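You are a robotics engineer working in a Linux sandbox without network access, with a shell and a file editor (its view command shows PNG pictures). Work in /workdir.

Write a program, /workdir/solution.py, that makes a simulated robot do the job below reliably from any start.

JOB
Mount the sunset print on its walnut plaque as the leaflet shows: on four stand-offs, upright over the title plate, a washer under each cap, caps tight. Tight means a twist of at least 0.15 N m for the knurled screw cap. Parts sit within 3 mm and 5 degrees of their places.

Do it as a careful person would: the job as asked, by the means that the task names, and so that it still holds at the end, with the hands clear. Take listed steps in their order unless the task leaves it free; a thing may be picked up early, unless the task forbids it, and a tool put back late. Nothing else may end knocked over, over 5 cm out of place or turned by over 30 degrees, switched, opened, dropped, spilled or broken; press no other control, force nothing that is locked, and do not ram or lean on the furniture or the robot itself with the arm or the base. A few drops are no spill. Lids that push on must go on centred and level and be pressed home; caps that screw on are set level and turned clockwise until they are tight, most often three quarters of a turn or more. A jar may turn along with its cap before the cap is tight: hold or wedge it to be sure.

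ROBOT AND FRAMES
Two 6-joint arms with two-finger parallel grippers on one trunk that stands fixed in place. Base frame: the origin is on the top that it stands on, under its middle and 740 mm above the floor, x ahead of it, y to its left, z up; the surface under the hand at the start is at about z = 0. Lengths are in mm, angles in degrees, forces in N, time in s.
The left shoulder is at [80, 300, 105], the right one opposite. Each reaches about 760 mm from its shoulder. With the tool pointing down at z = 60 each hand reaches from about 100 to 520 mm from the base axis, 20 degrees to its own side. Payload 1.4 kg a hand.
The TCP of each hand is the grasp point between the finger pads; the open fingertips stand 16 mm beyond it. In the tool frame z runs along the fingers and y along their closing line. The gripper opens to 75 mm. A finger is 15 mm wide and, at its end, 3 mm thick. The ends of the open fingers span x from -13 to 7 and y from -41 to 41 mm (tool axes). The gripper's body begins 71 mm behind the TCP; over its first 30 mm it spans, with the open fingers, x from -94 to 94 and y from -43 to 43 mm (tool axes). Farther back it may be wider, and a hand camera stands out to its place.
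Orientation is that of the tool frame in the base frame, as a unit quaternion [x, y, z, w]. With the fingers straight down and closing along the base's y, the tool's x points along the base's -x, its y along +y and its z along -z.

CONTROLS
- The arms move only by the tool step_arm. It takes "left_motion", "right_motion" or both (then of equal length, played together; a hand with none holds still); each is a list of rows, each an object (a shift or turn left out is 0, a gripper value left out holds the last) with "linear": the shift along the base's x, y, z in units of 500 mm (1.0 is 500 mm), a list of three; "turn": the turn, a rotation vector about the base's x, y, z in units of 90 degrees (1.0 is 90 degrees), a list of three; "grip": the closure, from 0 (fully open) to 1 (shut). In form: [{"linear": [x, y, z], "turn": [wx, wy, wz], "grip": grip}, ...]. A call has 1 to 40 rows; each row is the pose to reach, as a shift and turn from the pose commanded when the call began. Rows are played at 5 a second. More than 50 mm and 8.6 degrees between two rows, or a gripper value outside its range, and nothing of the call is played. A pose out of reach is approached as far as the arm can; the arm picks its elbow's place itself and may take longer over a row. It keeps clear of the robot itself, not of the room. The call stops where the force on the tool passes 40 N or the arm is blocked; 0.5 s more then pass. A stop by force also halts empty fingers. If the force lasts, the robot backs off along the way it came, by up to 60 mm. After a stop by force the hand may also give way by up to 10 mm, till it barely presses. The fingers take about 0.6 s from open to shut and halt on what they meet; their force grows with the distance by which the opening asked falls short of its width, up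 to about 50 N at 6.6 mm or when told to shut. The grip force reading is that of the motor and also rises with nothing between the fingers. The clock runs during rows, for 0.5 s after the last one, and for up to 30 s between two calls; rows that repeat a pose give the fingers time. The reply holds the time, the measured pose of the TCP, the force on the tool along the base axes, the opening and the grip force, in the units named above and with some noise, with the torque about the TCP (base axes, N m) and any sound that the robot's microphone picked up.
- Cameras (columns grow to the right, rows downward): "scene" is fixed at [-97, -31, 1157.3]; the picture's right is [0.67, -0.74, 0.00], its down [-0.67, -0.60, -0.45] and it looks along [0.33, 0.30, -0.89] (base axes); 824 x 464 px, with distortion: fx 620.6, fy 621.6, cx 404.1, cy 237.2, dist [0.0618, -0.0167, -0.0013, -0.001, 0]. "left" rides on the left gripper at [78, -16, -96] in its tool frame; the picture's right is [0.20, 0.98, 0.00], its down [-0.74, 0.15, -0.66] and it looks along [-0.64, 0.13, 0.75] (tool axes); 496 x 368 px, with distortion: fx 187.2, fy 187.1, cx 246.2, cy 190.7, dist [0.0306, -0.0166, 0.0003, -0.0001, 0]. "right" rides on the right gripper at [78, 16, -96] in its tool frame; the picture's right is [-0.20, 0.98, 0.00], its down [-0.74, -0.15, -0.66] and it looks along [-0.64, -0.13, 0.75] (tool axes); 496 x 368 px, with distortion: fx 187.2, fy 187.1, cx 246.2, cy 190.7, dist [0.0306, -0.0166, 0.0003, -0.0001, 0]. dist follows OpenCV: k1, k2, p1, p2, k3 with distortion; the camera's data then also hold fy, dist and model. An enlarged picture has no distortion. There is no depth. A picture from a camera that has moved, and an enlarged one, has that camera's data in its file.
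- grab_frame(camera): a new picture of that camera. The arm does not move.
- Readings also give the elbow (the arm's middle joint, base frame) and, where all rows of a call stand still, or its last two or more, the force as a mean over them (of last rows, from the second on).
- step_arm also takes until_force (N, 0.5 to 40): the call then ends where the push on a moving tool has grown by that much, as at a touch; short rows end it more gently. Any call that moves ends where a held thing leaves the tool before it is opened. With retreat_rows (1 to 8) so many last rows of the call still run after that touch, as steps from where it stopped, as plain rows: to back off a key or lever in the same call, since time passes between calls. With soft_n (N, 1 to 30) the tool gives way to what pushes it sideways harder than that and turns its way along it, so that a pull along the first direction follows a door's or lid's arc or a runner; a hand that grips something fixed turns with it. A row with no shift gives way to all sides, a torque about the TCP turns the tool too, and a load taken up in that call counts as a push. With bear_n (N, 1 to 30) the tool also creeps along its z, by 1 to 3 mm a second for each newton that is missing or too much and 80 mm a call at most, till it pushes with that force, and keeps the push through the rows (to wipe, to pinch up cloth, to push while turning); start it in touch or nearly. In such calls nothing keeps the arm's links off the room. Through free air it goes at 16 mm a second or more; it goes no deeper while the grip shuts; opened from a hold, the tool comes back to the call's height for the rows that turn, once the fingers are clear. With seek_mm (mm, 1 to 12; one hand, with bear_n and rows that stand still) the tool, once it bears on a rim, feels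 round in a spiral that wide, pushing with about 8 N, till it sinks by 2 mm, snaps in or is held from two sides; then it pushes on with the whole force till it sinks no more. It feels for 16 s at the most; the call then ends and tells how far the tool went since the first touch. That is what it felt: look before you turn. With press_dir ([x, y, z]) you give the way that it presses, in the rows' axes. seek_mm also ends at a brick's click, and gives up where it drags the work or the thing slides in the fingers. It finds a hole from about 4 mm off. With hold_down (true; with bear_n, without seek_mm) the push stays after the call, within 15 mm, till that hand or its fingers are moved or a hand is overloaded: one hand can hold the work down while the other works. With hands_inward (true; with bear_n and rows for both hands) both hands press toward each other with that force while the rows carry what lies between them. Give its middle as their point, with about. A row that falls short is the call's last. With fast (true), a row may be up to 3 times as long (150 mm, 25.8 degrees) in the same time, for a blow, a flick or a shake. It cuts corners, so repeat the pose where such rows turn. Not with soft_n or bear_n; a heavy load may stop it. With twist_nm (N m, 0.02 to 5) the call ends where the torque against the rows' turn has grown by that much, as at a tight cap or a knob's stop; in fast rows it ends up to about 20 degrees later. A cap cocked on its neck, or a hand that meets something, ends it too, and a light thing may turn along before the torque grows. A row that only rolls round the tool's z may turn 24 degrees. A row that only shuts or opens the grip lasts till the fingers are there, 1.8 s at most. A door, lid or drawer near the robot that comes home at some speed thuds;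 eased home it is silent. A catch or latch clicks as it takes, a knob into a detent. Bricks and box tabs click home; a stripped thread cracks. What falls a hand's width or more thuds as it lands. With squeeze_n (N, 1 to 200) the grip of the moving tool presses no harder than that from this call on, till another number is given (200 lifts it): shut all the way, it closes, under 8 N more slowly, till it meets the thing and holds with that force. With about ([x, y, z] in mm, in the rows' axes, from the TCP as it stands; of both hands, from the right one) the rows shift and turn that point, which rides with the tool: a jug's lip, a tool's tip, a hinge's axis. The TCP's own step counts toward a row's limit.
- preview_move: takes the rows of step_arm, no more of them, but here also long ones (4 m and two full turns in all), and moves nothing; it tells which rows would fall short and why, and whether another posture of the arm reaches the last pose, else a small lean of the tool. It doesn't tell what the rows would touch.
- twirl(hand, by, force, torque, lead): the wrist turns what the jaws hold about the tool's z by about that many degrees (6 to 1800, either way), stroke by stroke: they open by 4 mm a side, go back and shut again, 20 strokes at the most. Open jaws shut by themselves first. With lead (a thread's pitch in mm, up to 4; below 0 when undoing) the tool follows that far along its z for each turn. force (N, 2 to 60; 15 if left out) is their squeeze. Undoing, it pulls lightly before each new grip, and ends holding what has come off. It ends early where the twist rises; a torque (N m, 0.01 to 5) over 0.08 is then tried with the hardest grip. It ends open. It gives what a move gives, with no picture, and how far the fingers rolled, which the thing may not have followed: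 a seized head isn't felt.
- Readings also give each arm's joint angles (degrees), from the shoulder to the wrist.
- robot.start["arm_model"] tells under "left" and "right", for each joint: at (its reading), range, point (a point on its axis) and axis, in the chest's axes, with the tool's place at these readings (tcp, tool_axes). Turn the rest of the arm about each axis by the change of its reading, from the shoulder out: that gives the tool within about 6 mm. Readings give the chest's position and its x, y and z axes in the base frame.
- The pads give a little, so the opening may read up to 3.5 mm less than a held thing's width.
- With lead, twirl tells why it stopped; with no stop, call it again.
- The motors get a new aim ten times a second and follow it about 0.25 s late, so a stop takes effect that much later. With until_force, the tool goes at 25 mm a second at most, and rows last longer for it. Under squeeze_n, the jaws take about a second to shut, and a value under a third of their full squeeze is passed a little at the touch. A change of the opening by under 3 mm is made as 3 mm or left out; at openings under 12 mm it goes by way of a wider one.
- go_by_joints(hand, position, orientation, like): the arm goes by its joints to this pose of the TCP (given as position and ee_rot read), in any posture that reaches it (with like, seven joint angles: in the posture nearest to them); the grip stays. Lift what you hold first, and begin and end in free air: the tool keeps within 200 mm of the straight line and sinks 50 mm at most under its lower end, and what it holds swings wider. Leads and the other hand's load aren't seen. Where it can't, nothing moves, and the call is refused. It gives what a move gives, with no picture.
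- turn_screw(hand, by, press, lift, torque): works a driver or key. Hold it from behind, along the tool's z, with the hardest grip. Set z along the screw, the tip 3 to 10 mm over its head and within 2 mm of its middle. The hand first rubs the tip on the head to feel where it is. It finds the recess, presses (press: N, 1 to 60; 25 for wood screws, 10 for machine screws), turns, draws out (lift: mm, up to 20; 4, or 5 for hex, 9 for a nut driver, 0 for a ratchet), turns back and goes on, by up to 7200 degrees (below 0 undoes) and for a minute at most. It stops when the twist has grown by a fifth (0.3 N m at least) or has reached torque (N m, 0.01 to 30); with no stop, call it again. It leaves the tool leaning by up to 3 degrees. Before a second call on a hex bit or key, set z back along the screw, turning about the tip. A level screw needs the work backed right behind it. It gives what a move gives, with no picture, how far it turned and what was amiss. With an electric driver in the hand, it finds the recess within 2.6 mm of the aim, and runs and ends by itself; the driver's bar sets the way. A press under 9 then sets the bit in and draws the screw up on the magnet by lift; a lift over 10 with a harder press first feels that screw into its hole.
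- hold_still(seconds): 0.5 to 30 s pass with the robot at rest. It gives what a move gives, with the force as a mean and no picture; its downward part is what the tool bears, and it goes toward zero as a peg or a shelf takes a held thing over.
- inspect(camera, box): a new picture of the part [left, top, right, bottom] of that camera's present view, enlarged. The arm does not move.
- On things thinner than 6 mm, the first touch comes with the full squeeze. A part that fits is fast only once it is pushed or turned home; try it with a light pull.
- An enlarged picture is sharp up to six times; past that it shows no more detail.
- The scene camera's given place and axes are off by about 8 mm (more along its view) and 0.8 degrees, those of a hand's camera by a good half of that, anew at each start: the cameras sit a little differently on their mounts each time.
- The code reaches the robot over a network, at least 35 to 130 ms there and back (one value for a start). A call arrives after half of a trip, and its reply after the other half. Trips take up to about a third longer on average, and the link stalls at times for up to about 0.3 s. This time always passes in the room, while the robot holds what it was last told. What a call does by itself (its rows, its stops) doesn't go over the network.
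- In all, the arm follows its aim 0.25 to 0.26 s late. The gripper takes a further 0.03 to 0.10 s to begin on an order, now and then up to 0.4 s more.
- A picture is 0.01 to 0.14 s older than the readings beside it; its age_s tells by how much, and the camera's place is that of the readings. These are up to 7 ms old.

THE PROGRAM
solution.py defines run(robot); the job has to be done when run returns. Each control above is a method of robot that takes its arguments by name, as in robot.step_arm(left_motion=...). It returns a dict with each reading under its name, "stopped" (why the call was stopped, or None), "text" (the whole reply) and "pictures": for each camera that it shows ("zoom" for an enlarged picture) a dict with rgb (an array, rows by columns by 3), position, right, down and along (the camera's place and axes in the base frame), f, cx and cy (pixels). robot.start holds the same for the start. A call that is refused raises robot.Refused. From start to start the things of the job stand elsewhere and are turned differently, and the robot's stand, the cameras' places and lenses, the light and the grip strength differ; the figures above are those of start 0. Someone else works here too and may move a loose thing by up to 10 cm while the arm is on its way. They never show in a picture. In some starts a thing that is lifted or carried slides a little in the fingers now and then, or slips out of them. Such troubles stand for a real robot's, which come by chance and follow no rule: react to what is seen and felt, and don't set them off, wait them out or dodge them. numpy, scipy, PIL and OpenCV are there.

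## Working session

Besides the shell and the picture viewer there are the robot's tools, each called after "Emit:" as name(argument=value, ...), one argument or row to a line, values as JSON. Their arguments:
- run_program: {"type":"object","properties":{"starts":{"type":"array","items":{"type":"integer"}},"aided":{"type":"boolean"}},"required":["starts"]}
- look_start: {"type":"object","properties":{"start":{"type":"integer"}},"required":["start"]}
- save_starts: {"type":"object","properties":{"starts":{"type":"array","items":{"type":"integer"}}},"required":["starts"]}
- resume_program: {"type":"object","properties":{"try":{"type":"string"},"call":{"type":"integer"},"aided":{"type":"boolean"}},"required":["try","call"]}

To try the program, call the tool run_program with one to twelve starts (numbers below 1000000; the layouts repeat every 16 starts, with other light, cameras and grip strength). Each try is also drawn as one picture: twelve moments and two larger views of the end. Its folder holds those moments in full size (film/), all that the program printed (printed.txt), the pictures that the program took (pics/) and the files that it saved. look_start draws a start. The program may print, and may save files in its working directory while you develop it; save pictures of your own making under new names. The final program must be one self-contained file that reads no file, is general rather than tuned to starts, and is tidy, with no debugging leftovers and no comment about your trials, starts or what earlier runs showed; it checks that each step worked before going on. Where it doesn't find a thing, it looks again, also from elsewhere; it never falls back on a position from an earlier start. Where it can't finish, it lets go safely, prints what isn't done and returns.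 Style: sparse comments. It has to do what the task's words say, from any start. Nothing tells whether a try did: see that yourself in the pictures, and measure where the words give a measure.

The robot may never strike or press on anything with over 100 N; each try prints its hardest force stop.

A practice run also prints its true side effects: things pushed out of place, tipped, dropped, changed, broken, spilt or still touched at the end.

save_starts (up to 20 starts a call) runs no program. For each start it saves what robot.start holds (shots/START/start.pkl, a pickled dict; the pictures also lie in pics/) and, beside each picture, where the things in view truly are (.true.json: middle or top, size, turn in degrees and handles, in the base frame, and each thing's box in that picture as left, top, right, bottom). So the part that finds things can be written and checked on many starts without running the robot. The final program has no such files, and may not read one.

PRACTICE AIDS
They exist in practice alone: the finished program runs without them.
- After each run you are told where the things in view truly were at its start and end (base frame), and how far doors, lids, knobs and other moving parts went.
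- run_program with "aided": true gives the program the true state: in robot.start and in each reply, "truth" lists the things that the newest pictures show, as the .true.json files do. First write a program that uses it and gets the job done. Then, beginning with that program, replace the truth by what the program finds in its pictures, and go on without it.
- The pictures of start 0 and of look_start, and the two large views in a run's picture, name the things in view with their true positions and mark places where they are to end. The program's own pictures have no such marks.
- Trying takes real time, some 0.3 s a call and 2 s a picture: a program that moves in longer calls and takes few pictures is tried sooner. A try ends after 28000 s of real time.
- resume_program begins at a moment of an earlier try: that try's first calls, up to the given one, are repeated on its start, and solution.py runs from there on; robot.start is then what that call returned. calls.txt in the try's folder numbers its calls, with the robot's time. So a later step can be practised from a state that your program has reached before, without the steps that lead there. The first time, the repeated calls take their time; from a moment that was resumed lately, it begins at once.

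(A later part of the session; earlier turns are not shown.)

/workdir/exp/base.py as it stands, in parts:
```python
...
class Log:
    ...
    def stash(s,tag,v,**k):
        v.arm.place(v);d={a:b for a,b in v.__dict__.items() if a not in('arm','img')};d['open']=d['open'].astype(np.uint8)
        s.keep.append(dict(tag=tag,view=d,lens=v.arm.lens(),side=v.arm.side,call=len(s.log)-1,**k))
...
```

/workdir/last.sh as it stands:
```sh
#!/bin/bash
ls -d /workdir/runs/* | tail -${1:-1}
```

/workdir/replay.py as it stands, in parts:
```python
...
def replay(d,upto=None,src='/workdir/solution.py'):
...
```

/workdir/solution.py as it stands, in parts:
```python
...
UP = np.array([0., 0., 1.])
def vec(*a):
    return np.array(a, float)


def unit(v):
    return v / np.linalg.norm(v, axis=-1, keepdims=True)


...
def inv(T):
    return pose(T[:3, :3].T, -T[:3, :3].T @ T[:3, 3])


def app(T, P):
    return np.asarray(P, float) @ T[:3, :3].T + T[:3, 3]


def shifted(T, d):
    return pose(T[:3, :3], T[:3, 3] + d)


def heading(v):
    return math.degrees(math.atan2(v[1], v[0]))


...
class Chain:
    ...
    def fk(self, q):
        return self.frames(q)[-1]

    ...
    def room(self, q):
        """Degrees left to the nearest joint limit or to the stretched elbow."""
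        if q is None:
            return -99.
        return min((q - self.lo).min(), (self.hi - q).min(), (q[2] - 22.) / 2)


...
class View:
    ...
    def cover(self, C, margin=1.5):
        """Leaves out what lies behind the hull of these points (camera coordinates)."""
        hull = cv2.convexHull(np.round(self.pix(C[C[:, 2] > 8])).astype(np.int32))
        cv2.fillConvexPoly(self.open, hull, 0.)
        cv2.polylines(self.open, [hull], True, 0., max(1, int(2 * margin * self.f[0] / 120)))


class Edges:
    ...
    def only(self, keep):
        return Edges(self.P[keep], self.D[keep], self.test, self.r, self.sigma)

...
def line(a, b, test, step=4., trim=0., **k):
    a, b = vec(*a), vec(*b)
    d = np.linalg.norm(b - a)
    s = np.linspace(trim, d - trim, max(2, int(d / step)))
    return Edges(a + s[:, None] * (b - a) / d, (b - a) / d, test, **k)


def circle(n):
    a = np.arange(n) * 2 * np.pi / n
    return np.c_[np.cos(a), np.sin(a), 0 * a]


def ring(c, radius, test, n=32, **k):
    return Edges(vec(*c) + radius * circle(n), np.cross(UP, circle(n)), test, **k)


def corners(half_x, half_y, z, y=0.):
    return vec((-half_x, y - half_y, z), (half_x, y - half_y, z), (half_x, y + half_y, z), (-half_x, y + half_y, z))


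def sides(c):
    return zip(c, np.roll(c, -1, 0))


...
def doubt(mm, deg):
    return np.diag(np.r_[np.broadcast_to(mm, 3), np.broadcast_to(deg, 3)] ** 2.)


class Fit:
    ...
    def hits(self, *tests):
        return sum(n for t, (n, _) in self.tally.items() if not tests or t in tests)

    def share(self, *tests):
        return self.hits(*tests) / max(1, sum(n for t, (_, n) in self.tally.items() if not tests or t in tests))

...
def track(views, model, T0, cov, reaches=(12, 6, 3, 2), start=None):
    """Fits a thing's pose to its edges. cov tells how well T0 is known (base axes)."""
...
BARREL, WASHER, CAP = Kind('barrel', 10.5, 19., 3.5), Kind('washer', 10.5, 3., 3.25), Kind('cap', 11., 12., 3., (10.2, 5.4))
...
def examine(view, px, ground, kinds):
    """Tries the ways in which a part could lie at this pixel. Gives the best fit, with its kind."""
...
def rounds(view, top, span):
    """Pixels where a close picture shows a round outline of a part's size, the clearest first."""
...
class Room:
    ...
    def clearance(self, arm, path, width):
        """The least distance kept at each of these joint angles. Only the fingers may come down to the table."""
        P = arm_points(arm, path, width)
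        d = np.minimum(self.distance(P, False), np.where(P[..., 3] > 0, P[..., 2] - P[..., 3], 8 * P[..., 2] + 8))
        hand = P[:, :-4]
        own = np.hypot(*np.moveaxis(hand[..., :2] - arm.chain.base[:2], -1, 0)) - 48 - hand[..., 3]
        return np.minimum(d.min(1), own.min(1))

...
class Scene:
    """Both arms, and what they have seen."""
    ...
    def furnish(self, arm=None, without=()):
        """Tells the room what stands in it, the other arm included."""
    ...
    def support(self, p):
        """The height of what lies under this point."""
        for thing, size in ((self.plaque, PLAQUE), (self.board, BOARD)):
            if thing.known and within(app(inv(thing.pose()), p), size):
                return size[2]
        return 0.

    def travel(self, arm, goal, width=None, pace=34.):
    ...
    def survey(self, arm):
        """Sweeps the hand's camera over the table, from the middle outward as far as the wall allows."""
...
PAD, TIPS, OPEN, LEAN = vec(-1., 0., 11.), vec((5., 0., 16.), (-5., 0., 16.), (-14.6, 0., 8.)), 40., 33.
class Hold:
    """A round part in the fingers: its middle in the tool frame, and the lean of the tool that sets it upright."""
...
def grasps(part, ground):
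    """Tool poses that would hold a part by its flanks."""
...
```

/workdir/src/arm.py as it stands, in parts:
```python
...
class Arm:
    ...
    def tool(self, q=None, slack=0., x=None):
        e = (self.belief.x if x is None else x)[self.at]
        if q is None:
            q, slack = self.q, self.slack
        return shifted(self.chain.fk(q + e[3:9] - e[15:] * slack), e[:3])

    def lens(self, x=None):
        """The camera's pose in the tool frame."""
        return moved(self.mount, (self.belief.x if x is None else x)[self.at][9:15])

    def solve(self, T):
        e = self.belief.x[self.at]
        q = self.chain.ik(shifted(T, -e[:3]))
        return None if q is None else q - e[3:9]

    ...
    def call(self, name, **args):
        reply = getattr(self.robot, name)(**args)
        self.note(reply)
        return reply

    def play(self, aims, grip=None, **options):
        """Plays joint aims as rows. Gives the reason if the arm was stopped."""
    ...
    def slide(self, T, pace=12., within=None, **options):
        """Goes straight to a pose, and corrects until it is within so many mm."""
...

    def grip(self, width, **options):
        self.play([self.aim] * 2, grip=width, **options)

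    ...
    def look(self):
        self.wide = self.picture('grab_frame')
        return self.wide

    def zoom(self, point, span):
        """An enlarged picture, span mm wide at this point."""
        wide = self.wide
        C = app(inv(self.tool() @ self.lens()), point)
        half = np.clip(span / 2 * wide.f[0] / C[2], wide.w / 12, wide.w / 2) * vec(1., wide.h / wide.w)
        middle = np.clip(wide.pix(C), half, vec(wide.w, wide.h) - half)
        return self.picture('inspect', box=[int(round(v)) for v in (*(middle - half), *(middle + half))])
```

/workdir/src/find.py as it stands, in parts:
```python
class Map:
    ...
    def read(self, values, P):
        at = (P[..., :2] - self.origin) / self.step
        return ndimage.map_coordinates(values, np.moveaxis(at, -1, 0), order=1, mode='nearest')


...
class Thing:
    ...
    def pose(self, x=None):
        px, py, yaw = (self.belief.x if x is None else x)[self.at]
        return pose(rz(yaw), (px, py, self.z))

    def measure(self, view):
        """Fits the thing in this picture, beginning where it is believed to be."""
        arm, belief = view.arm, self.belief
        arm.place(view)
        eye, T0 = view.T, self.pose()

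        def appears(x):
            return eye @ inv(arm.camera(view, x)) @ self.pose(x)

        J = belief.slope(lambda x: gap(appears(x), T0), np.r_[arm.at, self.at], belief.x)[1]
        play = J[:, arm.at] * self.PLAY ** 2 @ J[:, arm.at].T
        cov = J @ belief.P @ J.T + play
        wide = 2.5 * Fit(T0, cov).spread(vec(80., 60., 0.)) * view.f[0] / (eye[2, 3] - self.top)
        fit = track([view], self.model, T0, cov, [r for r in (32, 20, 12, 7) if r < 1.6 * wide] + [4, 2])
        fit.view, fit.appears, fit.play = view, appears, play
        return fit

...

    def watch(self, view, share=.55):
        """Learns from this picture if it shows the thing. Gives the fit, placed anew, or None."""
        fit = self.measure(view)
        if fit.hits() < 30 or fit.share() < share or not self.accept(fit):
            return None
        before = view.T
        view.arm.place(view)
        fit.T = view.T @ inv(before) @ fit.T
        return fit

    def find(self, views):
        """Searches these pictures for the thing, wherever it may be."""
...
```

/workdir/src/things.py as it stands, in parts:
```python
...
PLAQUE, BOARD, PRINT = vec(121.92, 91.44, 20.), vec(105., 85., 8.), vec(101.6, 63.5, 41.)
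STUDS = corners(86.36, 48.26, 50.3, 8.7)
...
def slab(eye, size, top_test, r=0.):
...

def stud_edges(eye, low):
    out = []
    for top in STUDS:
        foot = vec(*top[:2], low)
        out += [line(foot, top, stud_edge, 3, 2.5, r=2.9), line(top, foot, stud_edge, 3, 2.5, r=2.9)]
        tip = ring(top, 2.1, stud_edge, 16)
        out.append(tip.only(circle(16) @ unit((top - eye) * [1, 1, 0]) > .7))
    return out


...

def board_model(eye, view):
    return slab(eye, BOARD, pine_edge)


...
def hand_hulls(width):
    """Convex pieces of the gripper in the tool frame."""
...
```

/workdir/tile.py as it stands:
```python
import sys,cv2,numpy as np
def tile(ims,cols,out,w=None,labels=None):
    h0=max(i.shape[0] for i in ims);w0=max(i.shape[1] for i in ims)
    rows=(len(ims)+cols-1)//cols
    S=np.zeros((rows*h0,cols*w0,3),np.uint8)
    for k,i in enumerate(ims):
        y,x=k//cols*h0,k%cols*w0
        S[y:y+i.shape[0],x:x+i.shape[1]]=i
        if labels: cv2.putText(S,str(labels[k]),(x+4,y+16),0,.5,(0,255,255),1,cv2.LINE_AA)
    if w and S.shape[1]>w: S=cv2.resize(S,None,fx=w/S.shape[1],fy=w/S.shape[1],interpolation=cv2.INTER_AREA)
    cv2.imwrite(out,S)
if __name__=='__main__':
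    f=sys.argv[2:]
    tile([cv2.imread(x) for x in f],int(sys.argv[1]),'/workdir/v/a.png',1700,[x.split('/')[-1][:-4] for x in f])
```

View /workdir/v/a.png

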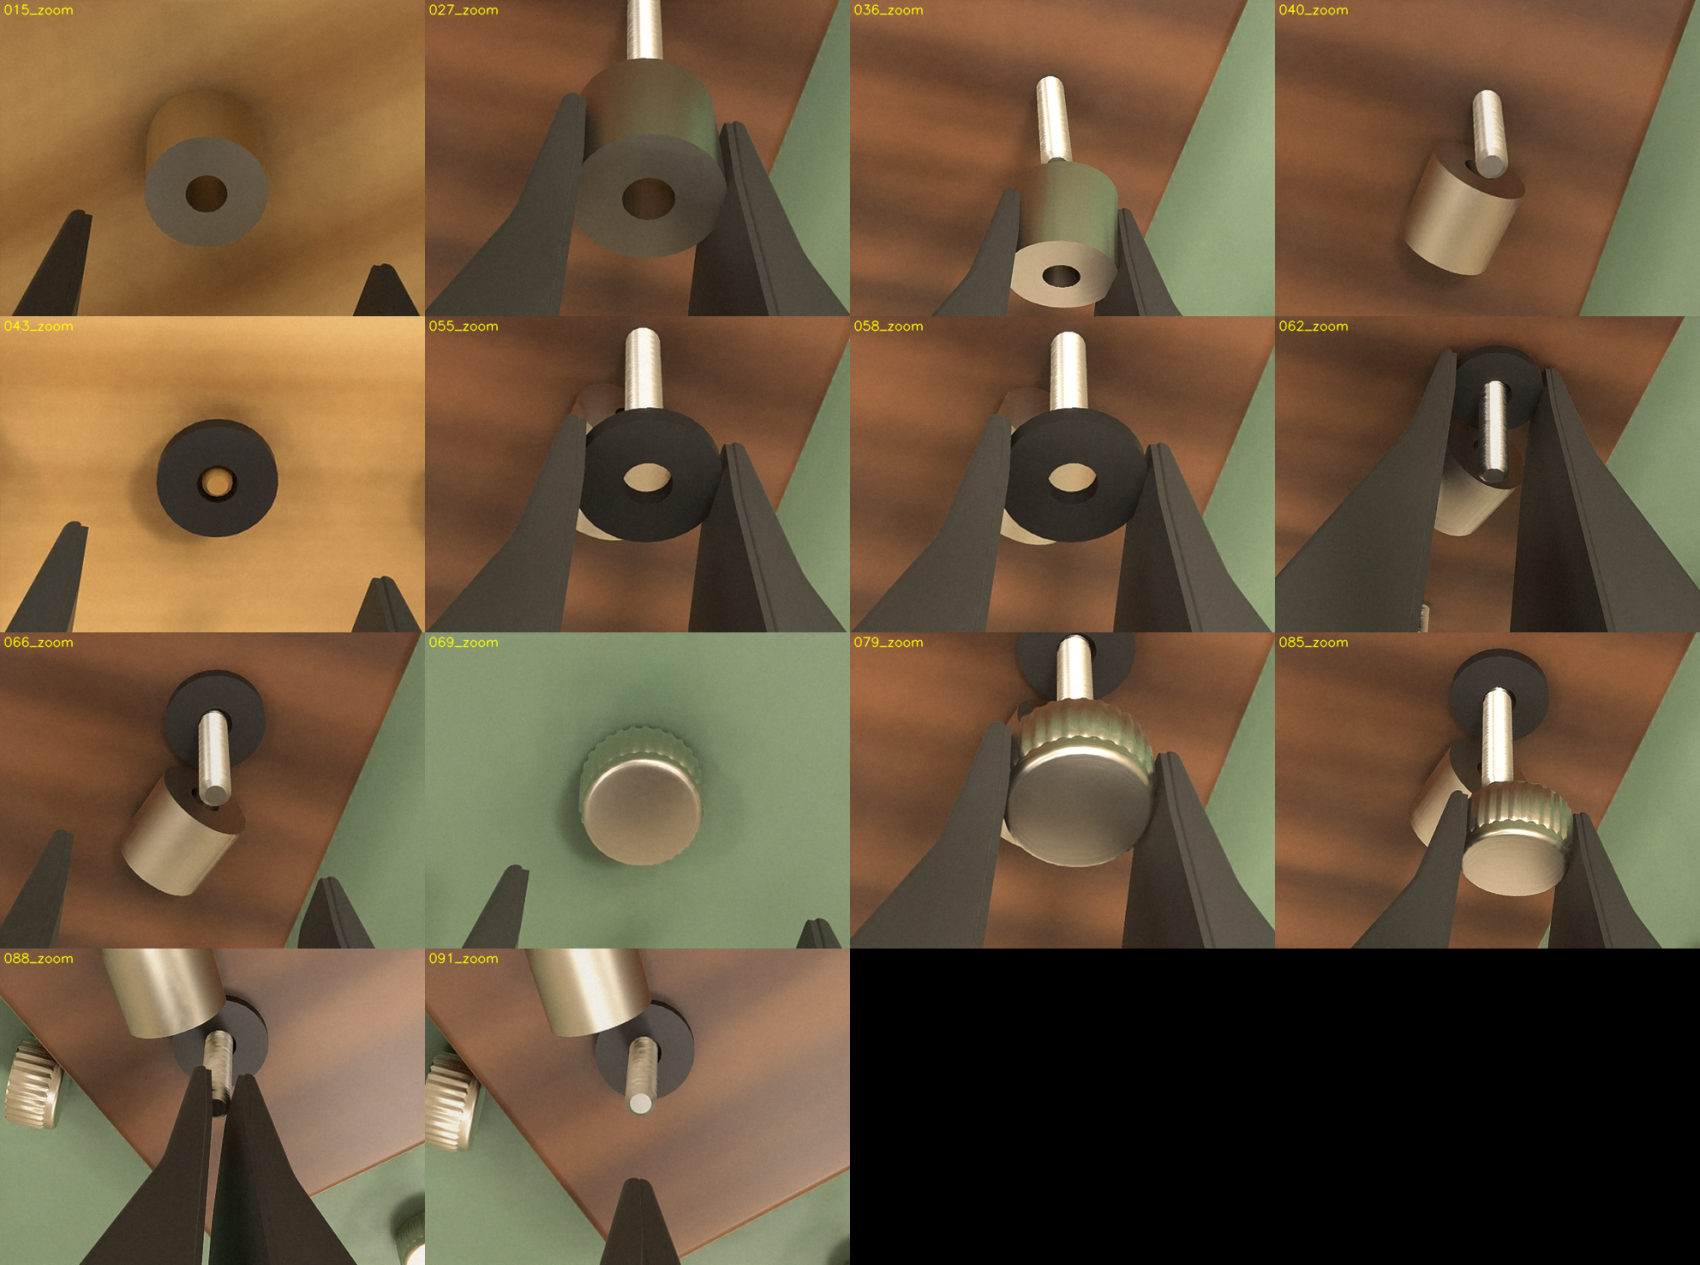

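```bash
cd /workdir
cat > build.sh <<'E'
#!/bin/bash
cd /workdir
S=""; for m in kin cam edge things belief arm find parts room scene hands sheet job; do [ -f src/$m.py ] && S="$S src/$m.py"; done
if [ -n "$1" ]; then cat $S exp/base.py exp/$1.py > solution.py; else cat $S | grep -v '#D$' > solution.py; fi
python3 -m py_compile solution.py && wc -l solution.py
E
python3 - <<'E'
s=open('src/things.py').read()
a=s.index('def stud_edges');b=s.index('def board_model')
s=s[:a]+'''def stud_edges(eye, top, low):
    foot, toward = vec(*top[:2], low), circle(16) @ unit((eye - top) * [1, 1, 0])
    out = [line(foot, top, stud_edge, 1.5, 2.5, r=2.9), line(top, foot, stud_edge, 1.5, 2.5, r=2.9),
           ring(top, 2.1, stud_edge, 16).only(toward < -.7)]
    return out + [ring(foot, 2.9, stud_edge, 16).only(toward > .3)] * (low == PLAQUE[2])


def plaque_model(eye, view, stack=(20.,) * 4):
    title = [line(a, b, title_edge, 3, 2) for a, b in sides(corners(40., 9., 20.3, -74.7))]
    studs = [e for top, low in zip(STUDS, stack) if low < 45 for e in stud_edges(eye, top, low)]
    return slab(eye, PLAQUE, walnut_edge, 3.) + title + studs


'''+s[b:]
open('src/things.py','w').write(s)
s=open('src/find.py').read()
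s=s.replace('''    def measure(self, view):
        """Fits the thing in this picture, beginning where it is believed to be."""''','''    def measure(self, view, close=None):
        """Fits the thing in this picture and an enlarged one from the same place, beginning where it is believed to be."""''')
s=s.replace('''        fit.view, fit.appears''','''        if close is not None:
            close.T = view.T
            fit = track([view, close], self.model, T0, cov, (5, 3, 2), fit.T)
        fit.view, fit.appears''')
s=s.replace("def watch(self, view, share=.55):","def watch(self, view, close=None, share=.55):").replace("        fit = self.measure(view)\n        if fit.hits() < 30","        fit = self.measure(view, close)\n        if fit.hits() < 30")
open('src/find.py','w').write(s)
s=open('src/arm.py').read()
s=s.replace('''    def grip(self, width''','''    def nudge(self, turns):
        """Turns some joints a little; the others are left to their friction."""
        aim = np.where(turns > 0, self.q + turns + self.lag[1], np.where(turns < 0, self.q + turns + self.lag[0], self.aim))
        return self.play([aim] * 3)

    def slopes(self, point):
        """How a point of the tool shifts for a degree of each joint."""
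        at = [app(self.tool(self.q + d), point) for d in np.r_[np.zeros((1, 6)), np.eye(6) * .01]]
        return (np.array(at[1:]) - at[0]).T * 100

    def miss(self, point, goal):
        """The level shift by which this point of the tool would miss the goal if the shoulder alone took it there."""
        way, off = self.slopes(point)[:, 1], goal - app(self.tool(), point)
        return (off - way * off[2] / way[2])[:2]

    def trim(self, point, goal, within=.3, tries=8):
        """Lines a point of the tool up with the goal. Joints move in jerks, so each shift goes to one with a short lever."""
        for _ in range(tries):
            off, J = self.miss(point, goal), self.slopes(point)
            if np.linalg.norm(off) < within:
                break
            J = J[:2] - np.outer(J[:2, 1], J[2] / J[2, 1])
            across, turns = unit(vec(J[1, 5], -J[0, 5])), np.zeros(6)
            if abs(off @ across) > .7 * within:
                need = {j: off @ across / (J[:, j] @ across + 1e-9) for j in (0, 3, 4)}
                j = min(need, key=lambda j: abs(math.log(abs(need[j]) / .6)) + .3 * (j == 0))
                turns[j] = math.copysign(np.clip(abs(need[j]), .3, 1.5), need[j])
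            roll = (off - J @ turns) @ J[:, 5] / (J[:, 5] @ J[:, 5])
            turns[5] = math.copysign(max(abs(roll), .3), roll) * (abs(roll) > .2)
            q0 = self.q  #D
            self.nudge(turns)
            print('   trim', off, turns[[0, 3, 4, 5]], self.q - q0)  #D
        return np.linalg.norm(self.miss(point, goal))

    def dip(self, point, z):
        """Takes a point of the tool to this height by the shoulder alone, which does not make it skid where it touches."""
        return self.nudge(np.eye(6)[1] * (z - app(self.tool(), point)[2]) / self.slopes(point)[2, 1])

    def grip(self, width''')
open('src/arm.py','w').write(s)
E
cat > exp/e8.py <<'E'
def show(tag,o): print('>>',tag,'|',' / '.join(l for l in o['text'].split('\n') if not l.startswith(('right_','chest','left_elbow','left_joint','left_ee','left_pos')))[:500])
def main(r):
    S=Scene(r);arm=S.left
    S.survey(arm)
    stack=[20.]*4;S.plaque.model=lambda e,v:plaque_model(e,v,stack)
    S.parts=[p for p in S.parts if max(p.votes.values())>.45]
    rad=lambda p:abs(np.linalg.norm((p.middle-arm.chain.base)[:2])-280)
    for kind,k in ((BARREL,0),(BARREL,2),(WASHER,0),(WASHER,2),(CAP,0),(CAP,2)):
        part=min([p for p in S.parts if p.kind is kind],key=rad);low=stack[k]
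        ground=S.support(part.middle)
        def plan():
            S.furnish(arm,[part]);best=[]
            S.room.posts=[p for p in S.room.posts if np.hypot(*(part.middle[:2]-p[:2]))>8]
            for T,lean in grasps(part,ground):
                qs=[arm.solve(shifted(T,UP*h)) for h in (0,4,45)]
                if lean or min(map(arm.chain.room,qs))<3: continue
                c=S.room.clearance(arm,qs,OPEN);best.append((np.minimum(c,6).sum()-np.abs(qs[0]-arm.q).max()/50,c,T,qs))
            return max(best,key=lambda b:b[0])
        _,c,T,qs=plan();print('==',kind.name,k)
        S.travel(arm,qs[-1],OPEN)
        v=arm.zoom(part.middle,70)
        f=examine(v,rounds(v,part.middle+UP*kind.height/2,40)[0],17. if kind is WASHER else ground,[kind])[0]
        part.middle=f.T[:3,3]
        _,c,T,qs=plan()
        arm.slide(shifted(T,UP*22),within=2.5);arm.slide(T,within=1.5)
        arm.play([arm.aim]*6,grip=0.,squeeze_n=20)
        hold=Hold(kind,inv(arm.tool())@pose(p=part.middle));hold.middle[1]=0
        S.parts.remove(part)
        arm.slide(shifted(arm.tool(),UP*45),20)
        top=app(S.plaque.pose(),STUDS[k]);best=[]
        for yaw in range(0,360,10):
            qs=[arm.solve(hold.tool(top+UP*(h+kind.height/2),yaw)) for h in (low-50,15)]
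            if min(map(arm.chain.room,qs))>5: best.append((.3*math.cos(math.radians(yaw-heading(S.plaque.pose()[:3,3]-top)))-abs(abs(qs[0][5])-65)/30,yaw,qs))
        _,yaw,qs=max(best,key=lambda b:b[0])
        arm.load=app(hold.pose(),kind.hull())
        S.travel(arm,qs[1])
        def measure(tag):
            nonlocal hold,top
            v=arm.look();z=arm.zoom(top-UP*8,90);f=S.plaque.watch(v,z);r.stash(tag,v,k=k);r.stash(tag+'z',z,H=hold.pose(),kind=kind.name)
            new=app(f.T,STUDS[k]);z=copy.copy(z);z.open=np.ones_like(z.open)
            for hull in hand_hulls(arm.width): z.cover(app(inv(arm.lens()),hull),.2)
            z.T=arm.lens()
            g=track([z],kind.model,hold.pose(),doubt((3.,1.5,1.5),(.5,2.,.5)),(14,7,3,2));hold=Hold(kind,g.T)
            foot=app(arm.tool()@hold.pose(),(0,0,-kind.height/2))
            print(f'  {tag}: pl {f.share():.2f}',new-top,f'held {g.share():.2f}',g.T[:3,3],f'{hold.lean:.1f} foot',foot-new);top=new
            return app(hold.pose(),(0,0,-kind.height/2))
        foot=measure('hover')
        arm.slide(hold.tool(top+UP*(3.5+kind.height/2),yaw),within=2)
        for n in range(3):
            foot=measure('near')
            if n and np.linalg.norm(arm.miss(foot,top))<.4: break
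            arm.trim(foot,top)
        slack=arm.slack
        arm.play([np.where(np.arange(6)==1,arm.aim,arm.q+arm.SAG)]*3)
        foot=measure('centred');print('  miss',arm.miss(foot,top))
        arm.dip(foot,top[2]-5);print('  dip',app(arm.tool(),foot)-top,arm.aim-arm.q,arm.force)
        foot=measure('in')
        if kind is CAP:
            arm.dip(foot,top[2]-9);print('  dip',app(arm.tool(),foot)-top,arm.aim-arm.q,arm.force)
            o=arm.call('twirl',hand='left',by=720,force=20,torque=.25,lead=1.);show('twirl',o);print(app(arm.tool(),foot)-top)
            arm.zoom(top,80);arm.aim=arm.q
        else:
            arm.slide(hold.tool(vec(*top[:2],low+2.5+kind.height/2+3*(kind is WASHER)),yaw),6);print('  low',app(arm.tool(),foot)-top,arm.force)
        arm.grip(OPEN);arm.load=None;stack[k]+=kind.height
        arm.slide(shifted(arm.tool(),UP*50),20)
        if kind is CAP:
            T=arm.chain.fk(arm.aim);arm.call('go_by_joints',hand=arm.side,position=T[:3,3].tolist(),orientation=Rot.from_matrix(T[:3,:3]).as_quat().tolist())
        arm.zoom(top,80)
E
./build.sh e8
```

```text
1383 solution.py
```

Emit:
run_program(
  starts=[0],
)

```text
start 0: the program crashed; ended at 9 s after 6 calls; force stops 0; side effects: none; picture: runs/015_start0/film.png
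truly, at the start (base frame, mm): walnut plaque middle [299.0, 420.0, 25.0], turned -91.0 degrees; sunset metal print middle [376.0, 707.0, 41.0], turned -85.0 degrees; stand-off barrel middle [337.0, 209.0, 18.0], turned 7.0 degrees; nylon washer middle [266.0, 227.0, 19.0], turned -169.0 degrees; stand-off barrel middle [471.0, 286.0, 10.0], turned 172.0 degrees; nylon washer middle [277.0, 176.0, 19.0], turned -169.0 degrees; stand-off barrel middle [153.0, 254.0, 10.0], turned -2.0 degrees; nylon washer middle [287.0, 125.0, 19.0], turned -169.0 degrees; stand-off barrel middle [400.0, 12.0, 10.0], turned 48.0 degrees; nylon washer middle [297.0, 74.0, 19.0], turned -169.0 degrees; knurled screw cap middle [164.0, 497.0, 6.0], turned 69.0 degrees; knurled screw cap middle [444.0, 546.0, 6.0], turned -31.0 degrees; knurled screw cap middle [158.0, 77.0, 6.0], turned -35.0 degrees; knurled screw cap middle [490.0, 138.0, 6.0], turned 176.0 degrees; hardware board middle [338.0, 162.0, 10.0], turned -79.0 degrees; window frame middle [463.0, -160.0, 14.0], turned -92.0 degrees
truly, at the end (base frame, mm): walnut plaque middle [299.0, 420.0, 25.0], turned -91.0 degrees; sunset metal print middle [376.0, 707.0, 41.0], turned -85.0 degrees; stand-off barrel middle [337.0, 209.0, 18.0], turned 7.0 degrees; nylon washer middle [266.0, 227.0, 19.0], turned -169.0 degrees; stand-off barrel middle [471.0, 286.0, 10.0], turned 172.0 degrees; nylon washer middle [277.0, 176.0, 19.0], turned -169.0 degrees; stand-off barrel middle [153.0, 254.0, 10.0], turned -2.0 degrees; nylon washer middle [287.0, 125.0, 19.0], turned -169.0 degrees; stand-off barrel middle [400.0, 12.0, 10.0], turned 48.0 degrees; nylon washer middle [297.0, 74.0, 19.0], turned -169.0 degrees; knurled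 screw cap middle [164.0, 497.0, 6.0], turned 69.0 degrees; knurled screw cap middle [444.0, 546.0, 6.0], turned -31.0 degrees; knurled screw cap middle [158.0, 77.0, 6.0], turned -35.0 degrees; knurled screw cap middle [490.0, 138.0, 6.0], turned 176.0 degrees; window frame middle [463.0, -160.0, 14.0], turned -92.0 degrees; register board middle [298.0, -430.0, 15.0], turned -90.0 degrees
Traceback (most recent call last):
  File "solution.py", line 1314, in run
    try: main(r)
         ~~~~^^^
  File "solution.py", line 1319, in main
    S.survey(arm)
    ~~~~~~~~^^^^^
  File "solution.py", line 1226, in survey
    self.take_in(arm, views)
    ~~~~~~~~~~~~^^^^^^^^^^^^
  File "solution.py", line 1241, in take_in
    thing.find(views)
    ~~~~~~~~~~^^^^^^^
  File "solution.py", line 874, in find
    rim = app(self.pose(), np.concatenate([e.P for e in self.model(vec(0., 0., 500.), None)]))
                                                        ~~~~~~~~~~^^^^^^^^^^^^^^^^^^^^^^^^^
  File "solution.py", line 440, in plaque_model
    studs = [e for top, low in zip(STUDS, stack) if low < 45 for e in stud_edges(eye, top, low)]
                                                                      ~~~~~~~~~~^^^^^^^^^^^^^^^
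  File "solution.py", line 435, in stud_edges
    return out + [ring(foot, 2.9, stud_edge, 16).only(toward > .3)] * (low == PLAQUE[2])
                 ~~~~~~~~~~~~~~~~~~~~~~~~~~~~~~~~~~~~~~~~~~~~~~~~~~~^~~~~~~~~~~~~~~~~~~~
TypeError: can't multiply sequence by non-int of type 'numpy.bool'
```

```bash
cd /workdir; d=$(./last.sh); echo $d; cut -c1-330 $d/printed.txt | head -120
```

```text
/workdir/runs/015_start0
Traceback (most recent call last):
  File "solution.py", line 1314, in run
    try: main(r)
         ~~~~^^^
  File "solution.py", line 1319, in main
    S.survey(arm)
    ~~~~~~~~^^^^^
  File "solution.py", line 1226, in survey
    self.take_in(arm, views)
    ~~~~~~~~~~~~^^^^^^^^^^^^
  File "solution.py", line 1241, in take_in
    thing.find(views)
    ~~~~~~~~~~^^^^^^^
  File "solution.py", line 874, in find
    rim = app(self.pose(), np.concatenate([e.P for e in self.model(vec(0., 0., 500.), None)]))
                                                        ~~~~~~~~~~^^^^^^^^^^^^^^^^^^^^^^^^^
  File "solution.py", line 440, in plaque_model
    studs = [e for top, low in zip(STUDS, stack) if low < 45 for e in stud_edges(eye, top, low)]
                                                                      ~~~~~~~~~~^^^^^^^^^^^^^^^
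  File "solution.py", line 435, in stud_edges
    return out + [ring(foot, 2.9, stud_edge, 16).only(toward > .3)] * (low == PLAQUE[2])
                 ~~~~~~~~~~~~~~~~~~~~~~~~~~~~~~~~~~~~~~~~~~~~~~~~~~~^~~~~~~~~~~~~~~~~~~~
TypeError: can't multiply sequence by non-int of type 'numpy.bool'
```

```bash
cd /workdir; sed -i 's/\] \* (low == PLAQUE\[2\])/] * int(low == PLAQUE[2])/' src/things.py; cat > smoke.py <<'E'
exec(open('replay.py').read())
G=replay(sys.argv[1],int(sys.argv[2]) if len(sys.argv)>2 else None)
E
./build.sh e8; python3 smoke.py runs/014_start0 2>&1 | tail -20
```

```text
1383 solution.py
== barrel 0
  hover: pl 0.78 [-0.24  1.15  0.31] held 0.97 [ 0.1   0.65 11.45] -0.0 foot [-1.79 -0.78 13.42]
-- call 27: grab_frame instead of step_arm
```

Emit:
run_program(
  starts=[0],
)

```text
start 0: the program ran to its end; ended at 355 s after 241 calls; force stops 0; side effects: none; picture: runs/016_start0/film.png
truly, at the start (base frame, mm): walnut plaque middle [299.0, 420.0, 25.0], turned -91.0 degrees; sunset metal print middle [376.0, 707.0, 41.0], turned -85.0 degrees; stand-off barrel middle [337.0, 209.0, 18.0], turned 7.0 degrees; nylon washer middle [266.0, 227.0, 19.0], turned -169.0 degrees; stand-off barrel middle [471.0, 286.0, 10.0], turned 172.0 degrees; nylon washer middle [277.0, 176.0, 19.0], turned -169.0 degrees; stand-off barrel middle [153.0, 254.0, 10.0], turned -2.0 degrees; nylon washer middle [287.0, 125.0, 19.0], turned -169.0 degrees; stand-off barrel middle [400.0, 12.0, 10.0], turned 48.0 degrees; nylon washer middle [297.0, 74.0, 19.0], turned -169.0 degrees; knurled screw cap middle [164.0, 497.0, 6.0], turned 69.0 degrees; knurled screw cap middle [444.0, 546.0, 6.0], turned -31.0 degrees; knurled screw cap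 middle [158.0, 77.0, 6.0], turned -35.0 degrees; knurled screw cap middle [490.0, 138.0, 6.0], turned 176.0 degrees; hardware board middle [338.0, 162.0, 10.0], turned -79.0 degrees; window frame middle [463.0, -160.0, 14.0], turned -92.0 degrees
truly, at the end (base frame, mm): walnut plaque middle [299.0, 421.0, 25.0], turned -90.0 degrees; sunset metal print middle [376.0, 707.0, 41.0], turned -85.0 degrees; nylon washer middle [266.0, 228.0, 19.0], turned -169.0 degrees; stand-off barrel middle [354.0, 335.0, 30.0], turned -17.0 degrees; nylon washer middle [354.0, 335.0, 41.0], turned -57.0 degrees; stand-off barrel middle [153.0, 254.0, 10.0], turned -2.0 degrees; stand-off barrel middle [400.0, 12.0, 10.0], turned 48.0 degrees; nylon washer middle [296.0, 75.0, 19.0], turned -169.0 degrees; knurled screw cap middle [355.0, 335.0, 52.0], turned 137.0 degrees; knurled screw cap middle [444.0, 546.0, 6.0], turned -31.0 degrees; knurled screw cap middle [490.0, 138.0, 6.0], turned 176.0 degrees; window frame middle [463.0, -160.0, 14.0], turned -92.0 degrees; hardware board middle [338.0, 162.0, 10.0], turned -79.0 degrees; register board middle [298.0, -430.0, 15.0], turned -90.0 degrees; transfer card middle [291.0, -155.0, 14.0], turned -87.0 degrees; leaflet middle [608.0, 408.0, 133.0], turned -90.0 degrees
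3  4.  ]
   trim [0.34 0.64] [0.   0.   0.   0.96] [ 0.09 -0.05  0.12 -0.13 -0.21  0.8 ]
   trim [-0.12  0.28] [0.   0.3  0.   1.93] [ 0.01 -0.02  0.18  0.3  -0.09  2.  ]
  near: pl 0.78 [0.95 0.28 0.15] held 0.98 [-0.97  0.39 12.99] 4.2 foot [0.19 0.35 2.66]
  centred: pl 0.81 [1.07 0.91 0.05] held 0.98 [-0.99  0.37 12.95] 4.2 foot [0.17 0.31 2.68]
  miss [0.28 0.04]
  dip [-0.81 -0.22 -4.11] [0.05 1.47 0.1  0.31 0.03 0.01] [-3.  -2.2  4.4]
  in: pl 0.79 [-0.98  0.42 -0.16] held 1.00 [-1.28  0.28 12.16] 6.5 foot [ 0.26 -0.6  -3.05]
  dip [-0.02 -0.72 -3.32] [ 0.    2.17  0.6  -0.18  0.11  0.01] [-1.5 -2.   6.8]
>> twirl | clock: 276.6 / left_wrist_force: [1.5, 1.2, 0.5] / left_mean force: [2.01, 1.18, 0.5] / left_ft_torque: [-0.04, -0.01, 0.06] / left_width: 33.3 / left_grip_force: 0.2 / fingers rolled: 720.0 / strokes: 5
[ -3.65   1.71 -10.07]
== cap 2
  hover: pl 0.87 [-0.38  1.63  0.04] held 0.98 [-1.6   0.38 12.13] 3.7 foot [-0.77 -4.27 12.81]
  near: pl 0.83 [-0.23  0.39 -0.16] held 1.00 [-1.27  0.3  11.69] 4.1 foot [-0.52 -0.85  3.31]
   trim [1.18 0.97] [ 0.   -0.72  0.    2.8 ] [-0.02 -0.02  0.05 -0.54 -0.01  2.81]
   trim [0.97 0.26] [ 0.   -0.3   0.    0.51] [-0.04 -0.29  0.38 -0.52  0.04  0.5 ]
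   trim [0.72 0.15] [ 0.   -0.3   0.    0.78] [ 0.01  0.05  0.   -0.34  0.01  0.69]
   trim [-0.26 -0.33] [ 0.    0.3   0.   -1.43] [-0.04 -0.01  0.01  0.71  0.17 -1.6 ]
   trim [1.49 0.12] [ 0.  -0.3  0.  -0.3] [-0.   -0.03  0.06 -0.31 -0.   -0.4 ]
   trim [0.56 0.1 ] [ 0.   -0.3   0.    0.99] [-0.17  0.    0.   -0.3   0.02  0.7 ]
   trim [-0.43  0.89] [ 0.   -0.42  0.    3.17] [ 0.02 -0.01  0.02 -0.57  0.01  3.01]
   trim [-0.73 -0.3 ] [ 0.    0.3   0.   -0.81] [-0.02 -0.05  0.02  0.37 -0.01 -0.91]
  near: pl 0.87 [ 0.16 -0.38 -0.26] held 0.98 [-1.07  0.26 11.28] 3.7 foot [ 0.58 -0.02  3.12]
  centred: pl 0.85 [ 0.19 -0.21 -0.06] held 1.00 [-1.01  0.24 11.23] 3.8 foot [ 0.51 -0.04  3.28]
  miss [0.15 0.16]
  dip [-0.8   0.46 -4.03] [-0.11  1.39  0.09  0.24 -0.   -0.1 ] [-0.6 -1.2  2. ]
  in: pl 0.88 [-0.36  0.07  0.13] held 1.00 [-1.18  0.24 10.77] 6.9 foot [-0.44  0.21 -3.69]
  dip [-0.64 -0.05 -3.96] [-0.08  2.12  0.38 -0.05  0.01 -0.1 ] [-3.1  0.1  5.8]
  ! 236 twirl the arm has no room for the strokes []
>> twirl | clock: 351.3 / left_wrist_force: [2.6, 0.5, 0.6] / left_ft_torque: [-0.13, -0.1, 0.04] / left_width: 21.3 / left_grip_force: 17.3 / fingers rolled: 353.0 / strokes: 6 / stopped: the arm has no room for the strokes
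[ -1.87  -0.48 -15.02]
```

```bash
cd /workdir; d=$(./last.sh); echo $d; cut -c1-330 $d/printed.txt | head -120
```

```text
/workdir/runs/016_start0
== barrel 0
  hover: pl 0.76 [ 0.2  -0.17  0.19] held 0.97 [ 1.9   0.71 11.92] -0.6 foot [-1.38 -0.85 12.89]
  near: pl 0.82 [-1.29  0.7  -0.08] held 0.91 [ 2.12  0.68 12.37] -0.7 foot [-0.28 -1.16  2.53]
   trim [0.68 1.46] [0. 0. 0. 2.] [-0.05 -0.02  0.01  0.02  0.03  1.9 ]
   trim [-0.07  0.54] [0.   0.3  0.   2.14] [ 0.04 -0.01  0.04  0.45 -0.03  2.11]
   trim [ 0.3  -0.18] [ 0.  -0.3  0.  -1.6] [-0.06  0.01  0.   -0.41  0.02 -1.6 ]
   trim [-0.11  0.43] [0.  0.3 0.  2. ] [-0.02 -0.    0.01  0.51 -0.01  2.  ]
   trim [0.22 0.3 ] [0.   0.   0.   0.46] [ 0.06 -0.01  0.01  0.02 -0.02  0.6 ]
   trim [ 0.34 -0.28] [ 0.   -0.31  0.   -1.73] [-0.04 -0.09  0.01 -0.61  0.03 -1.7 ]
   trim [-0.69 -0.37] [0.   0.3  0.   0.76] [0.01 0.02 0.01 0.5  0.   1.  ]
  near: pl 0.78 [-0.3  -0.47 -0.05] held 0.93 [ 2.13  0.74 12.52] -0.7 foot [0.31 0.52 2.69]
  centred: pl 0.82 [ 0.34 -0.23 -0.  ] held 0.93 [ 2.14  0.77 12.6 ] -0.8 foot [0.31 0.49 2.61]
  miss [ 0.12 -0.17]
  dip [-1.39 -0.76 -8.29] [-0.07  0.67  0.03  0.35  0.12  0.  ] [-0.6 -1.7  0.2]
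  in: pl 0.82 [-0.39 -0.37  0.13] held 0.93 [ 2.23  0.85 12.56] -0.8 foot [-0.73 -0.22 -8.5 ]
  low [ -0.6    0.22 -29.07] [ 3.1  1.9 -0.4]
== barrel 2
  hover: pl 0.85 [-1.14 -0.65 -0.26] held 0.87 [-0.39  0.38  7.88] -0.1 foot [ 0.02 -1.53 15.15]
  near: pl 0.84 [-0.01  0.28  0.15] held 0.94 [-0.32  0.33  7.84] -0.1 foot [-0.18 -1.35  4.39]
   trim [1.   1.54] [ 0.    0.    0.57 -1.8 ] [-0.03 -0.02  0.03 -0.06  0.58 -1.5 ]
  near: pl 0.91 [ 0.17 -0.46  0.07] held 0.95 [-0.42  0.32  7.83] 0.0 foot [0.51 0.59 3.93]
   trim [ 0.23 -0.42] [ 0.    0.3   0.   -2.04] [ 0.   -0.03  0.04  0.57  0.19 -2.1 ]
   trim [ 0.85 -0.31] [ 0.    0.    0.   -1.16] [ 0.01 -0.04  0.02  0.16  0.01 -1.01]
   trim [ 0.99 -0.09] [ 0.   0.   0.  -1.3] [-0.   -0.01  0.02  0.02 -0.   -1.2 ]
  near: pl 0.91 [-0.04 -0.18  0.43] held 0.92 [-0.52  0.28  7.85] -0.0 foot [0.63 0.42 3.57]
  centred: pl 0.90 [ 0.38 -0.31 -0.07] held 0.95 [-0.57  0.3   7.8 ] 0.0 foot [0.59 0.28 3.81]
  miss [ 0.12 -0.11]
  dip [-1.25  0.87 -7.24] [-0.19  0.85  0.07  0.32  0.11 -0.1 ] [-0.4 -0.6  0.8]
  in: pl 0.89 [-0.32  0.93  0.14] held 1.00 [-0.5   0.27  7.82] -0.0 foot [-0.86 -0.12 -7.48]
  low [ -0.89  -0.56 -28.96] [0.7 0.1 1.9]
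== washer 0
  hover: pl 0.85 [1.23 1.24 0.44] held 0.86 [-1.03  0.34 11.09] -0.3 foot [-1.64  1.28 13.33]
  near: pl 0.85 [ 0.11 -0.36 -0.3 ] held 0.96 [-0.92  0.25 10.94] -0.1 foot [-0.2   0.23  4.31]
   trim [0.91 0.3 ] [ 0.   -0.36  0.   -1.03] [ 0.06  0.1   0.26 -0.55 -0.07 -1.01]
   trim [0.35 0.19] [ 0.   -0.3   0.   -1.18] [ 0.09  0.01  0.03 -0.27 -0.3  -1.09]
   trim [-0.32  0.55] [0.   0.3  0.   2.07] [ 0.11  0.01  0.04  0.62 -0.1   2.2 ]
   trim [1.23 0.27] [ 0.   -0.53  0.   -1.8 ] [-0.06 -0.03  0.02 -0.56  0.07 -1.91]
   trim [0.22 0.5 ] [0.   0.   0.   0.72] [ 0.01  0.15 -0.   -0.14  0.    0.71]
   trim [-0.48 -0.35] [0.   0.3  0.   0.91] [ 0.03 -0.    0.02  0.42 -0.08  1.1 ]
  near: pl 0.84 [-0.09  0.36  0.17] held 0.94 [-0.92  0.23 10.94] -0.1 foot [0.31 0.1  0.98]
  centred: pl 0.85 [ 0.28  0.44 -0.11] held 0.94 [-0.96  0.21 10.98] -0.2 foot [-0.12 -0.16  1.23]
  miss [0.34 0.32]
  dip [-1.37 -0.92 -7.73] [ 0.05  0.85  0.09  0.26 -0.08  0.1 ] [-0.9 -1.2  1.2]
  in: pl 0.82 [-0.6  -0.34 -0.07] held 0.76 [ 0.57 -0.6   9.76] -3.8 foot [-2.37 -0.57 -6.39]
  low [-0.64  0.06 -5.79] [-0.7  1.6  1.2]
== washer 2
  hover: pl 0.86 [0.43 0.02 0.48] held 0.92 [-0.94  0.19 10.27] -0.3 foot [-2.   -1.61 11.93]
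  near: pl 0.85 [-0.23 -0.23 -0.22] held 0.88 [-0.92  0.18 10.23] -0.3 foot [0.15 0.48 2.15]
   trim [ 0.28 -0.38] [ 0.    0.3   0.   -2.09] [ 0.1  -0.37  0.29  0.46 -0.19 -1.81]
   trim [1.67 0.33] [ 0.   -0.35  0.   -0.3 ] [-0.05 -0.06  0.05 -0.19  0.08 -0.7 ]
   trim [1.14 0.59] [ 0.   -0.47  0.    1.18] [ 0.08 -0.03  0.04 -0.62 -0.06  1.3 ]
   trim [-0.46 -0.54] [ 0.    0.36  0.   -1.48] [-0.02  0.03 -0.01  0.77 -0.01 -1.41]
   trim [1.41 0.46] [ 0.   -0.41  0.    0.47] [-0.   -0.01  0.01 -0.18 -0.    0.4 ]
   trim [1.33 0.38] [ 0.   -0.35  0.    0.3 ] [ 0.01  0.01  0.   -0.1   0.    0.4 ]
   trim [1.19 0.18] [ 0.  -0.3  0.   0. ] [ 0.   -0.01 -0.    0.01 -0.    0.  ]
   trim [1.2  0.18] [ 0.  -0.3  0.   0. ] [0. 0. 0. 0. 0. 0.]
  near: pl 0.88 [-0.22  0.05 -0.12] held 0.90 [-0.96  0.2  10.28] -0.4 foot [-0.4  -0.04  3.05]
   trim [1.   0.18] [ 0.   -0.3   0.    0.38] [ 0.03 -0.03  0.03 -0.15 -0.04  0.4 ]
   trim [ 0.79 -0.12] [ 0.    0.    0.   -1.06] [ 0.03  0.   -0.02 -0.12  0.02 -0.9 ]
   trim [-0.42 -0.46] [ 0.    0.32  0.   -1.32] [-0.   -0.01  0.01  0.31 -0.   -1.5 ]
   trim [-0.83 -0.14] [ 0.    0.3   0.   -0.59] [ 0.02  0.01  0.01  0.7   0.01 -0.4 ]
   trim [2.17 0.5 ] [ 0.   -0.49  0.   -0.  ] [ 0.01  0.03  0.01 -0.32  0.01 -0.1 ]
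   trim [1.25 0.19] [ 0.  -0.3  0.   0. ] [0. 0. 0. 0. 0. 0.]
   trim [1.25 0.19] [ 0.  -0.3  0.   0. ] [0. 0. 0. 0. 0. 0.]
   trim [1.25 0.19] [ 0.  -0.3  0.   0. ] [ 0.01 -0.06  0.02 -0.01  0.01 -0.  ]
  near: pl 0.89 [ 0.04  0.43 -0.14] held 0.86 [-0.79  0.16 10.05] -0.0 foot [-0.67 -0.54  3.53]
   trim [1.36 0.71] [ 0.   -0.58  0.    1.52] [-0.01 -0.02 -0.02 -0.3  -0.01  1.5 ]
   trim [1.03 0.34] [ 0.   -0.3   0.    0.36] [ 0.01 -0.05  0.06 -0.2  -0.    0.4 ]
   trim [0.77 0.14] [ 0.   -0.3   0.    0.66] [ 0.  -0.  -0.  -0.1 -0.   0.8]
   trim [ 0.94 -0.05] [ 0.    0.    0.   -1.24] [ 0.06  0.01  0.01 -0.3  -0.02 -1.2 ]
   trim [-1.14 -0.6 ] [ 0.    0.47  0.   -1.21] [-0.01 -0.01 -0.02  0.8  -0.01 -1.1 ]
   trim [0.89 0.3 ] [ 0.   -0.3   0.    0.54] [-0.   -0.01  0.   -0.39 -0.    0.5 ]
  centred: pl 0.87 [0.09 0.33 0.14] held 0.80 [-0.8   0.15 10.1 ] -0.2 foot [0.62 0.37 3.43]
  miss [ 0.05 -0.21]
  dip [-1.34 -0.47 -7.84] [-0.02  0.68  0.07  0.15  0.09  0.1 ] [-1.3 -0.6  1.2]
  in: pl 0.90 [-0.24 -0.25  0.14] held 0.71 [ 2.03 -0.98  7.6 ] -4.9 foot [-0.13 -2.98 -5.49]
  low [-0.08 -2.89 -5.51] [ 0.3 -1.4  4. ]
== cap 0
  hover: pl 0.84 [1.04 0.7  0.25] held 0.96 [-1.02  0.49 13.15] 4.0 foot [-1.69  1.21 12.57]
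  near: pl 0.81 [ 0.67  0.13 -0.32] held 0.98 [-0.88  0.43 12.95] 4.3 foot [ 0.3  -0.13  4.  ]
   trim [0.34 0.64] [0.   0.   0.   0.96] [ 0.09 -0.05  0.12 -0.13 -0.21  0.8 ]
   trim [-0.12  0.28] [0.   0.3  0.   1.93] [ 0.01 -0.02  0.18  0.3  -0.09  2.  ]
  near: pl 0.78 [0.95 0.28 0.15] held 0.98 [-0.97  0.39 12.99] 4.2 foot [0.19 0.35 2.66]
  centred: pl 0.81 [1.07 0.91 0.05] held 0.98 [-0.99  0.37 12.95] 4.2 foot [0.17 0.31 2.68]
  miss [0.28 0.04]
  dip [-0.81 -0.22 -4.11] [0.05 1.47 0.1  0.31 0.03 0.01] [-3.  -2.2  4.4]
  in: pl 0.79 [-0.98  0.42 -0.16] held 1.00 [-1.28  0.28 12.16] 6.5 foot [ 0.26 -0.6  -3.05]
  dip [-0.02 -0.72 -3.32] [ 0.    2.17  0.6  -0.18  0.11  0.01] [-1.5 -2.   6.8]
>> twirl | clock: 276.6 / left_wrist_force: [1.5, 1.2, 0.5] / left_mean force: [2.01, 1.18, 0.5] / left_ft_torque: [-0.04, -0.01, 0.06] / left_width: 33.3 / left_grip_force: 0.2 / fingers rolled: 720.0 / strokes: 5
[ -3.65   1.71 -10.07]
== cap 2
  hover: pl 0.87 [-0.38  1.63  0.04] held 0.98 [-1.6   0.38 12.13] 3.7 foot [-0.77 -4.27 12.81]
  near: pl 0.83 [-0.23  0.39 -0.16] held 1.00 [-1.27  0.3  11.69] 4.1 foot [-0.52 -0.85  3.31]
   trim [1.18 0.97] [ 0.   -0.72  0.    2.8 ] [-0.02 -0.02  0.05 -0.54 -0.01  2.81]
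   trim [0.97 0.26] [ 0.   -0.3   0.    0.51] [-0.04 -0.29  0.38 -0.52  0.04  0.5 ]
   trim [0.72 0.15] [ 0.   -0.3   0.    0.78] [ 0.01  0.05  0.   -0.34  0.01  0.69]
   trim [-0.26 -0.33] [ 0.    0.3   0.   -1.43] [-0.04 -0.01  0.01  0.71  0.17 -1.6 ]
   trim [1.49 0.12] [ 0.  -0.3  0.  -0.3] [-0.   -0.03  0.06 -0.31 -0.   -0.4 ]
   trim [0.56 0.1 ] [ 0.   -0.3   0.    0.99] [-0.17  0.    0.   -0.3   0.02  0.7 ]
   trim [-0.43  0.89] [ 0.   -0.42  0.    3.17] [ 0.02 -0.01  0.02 -0.57  0.01  3.01]
   trim [-0.73 -0.3 ] [ 0.    0.3   0.   -0.81] [-0.02 -0.05  0.02  0.37 -0.01 -0.91]
  near: pl 0.87 [ 0.16 -0.38 -0.26] held 0.98 [-1.07  0.26 11.28] 3.7 foot [ 0.58 -0.02  3.12]
  centred: pl 0.85 [ 0.19 -0.21 -0.06] held 1.00 [-1.01  0.24 11.23] 3.8 foot [ 0.51 -0.04  3.28]
  miss [0.15 0.16]
  dip [-0.8   0.46 -4.03] [-0.11  1.39  0.09  0.24 -0.   -0.1 ] [-0.6 -1.2  2. ]
  in: pl 0.88 [-0.36  0.07  0.13] held 1.00 [-1.18  0.24 10.77] 6.9 foot [-0.44  0.21 -3.69]
  dip [-0.64 -0.05 -3.96] [-0.08  2.12  0.38 -0.05  0.01 -0.1 ] [-3.1  0.1  5.8]
  ! 236 twirl the arm has no room for the strokes []
>> twirl | clock: 351.3 / left_wrist_force: [2.6, 0.5, 0.6] / left_ft_torque: [-0.13, -0.1, 0.04] / left_width: 21.3 / left_grip_force: 17.3 / fingers rolled: 353.0 / strokes: 6 / stopped: the arm has no room for the strokes
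[ -1.87  -0.48 -15.02]
```

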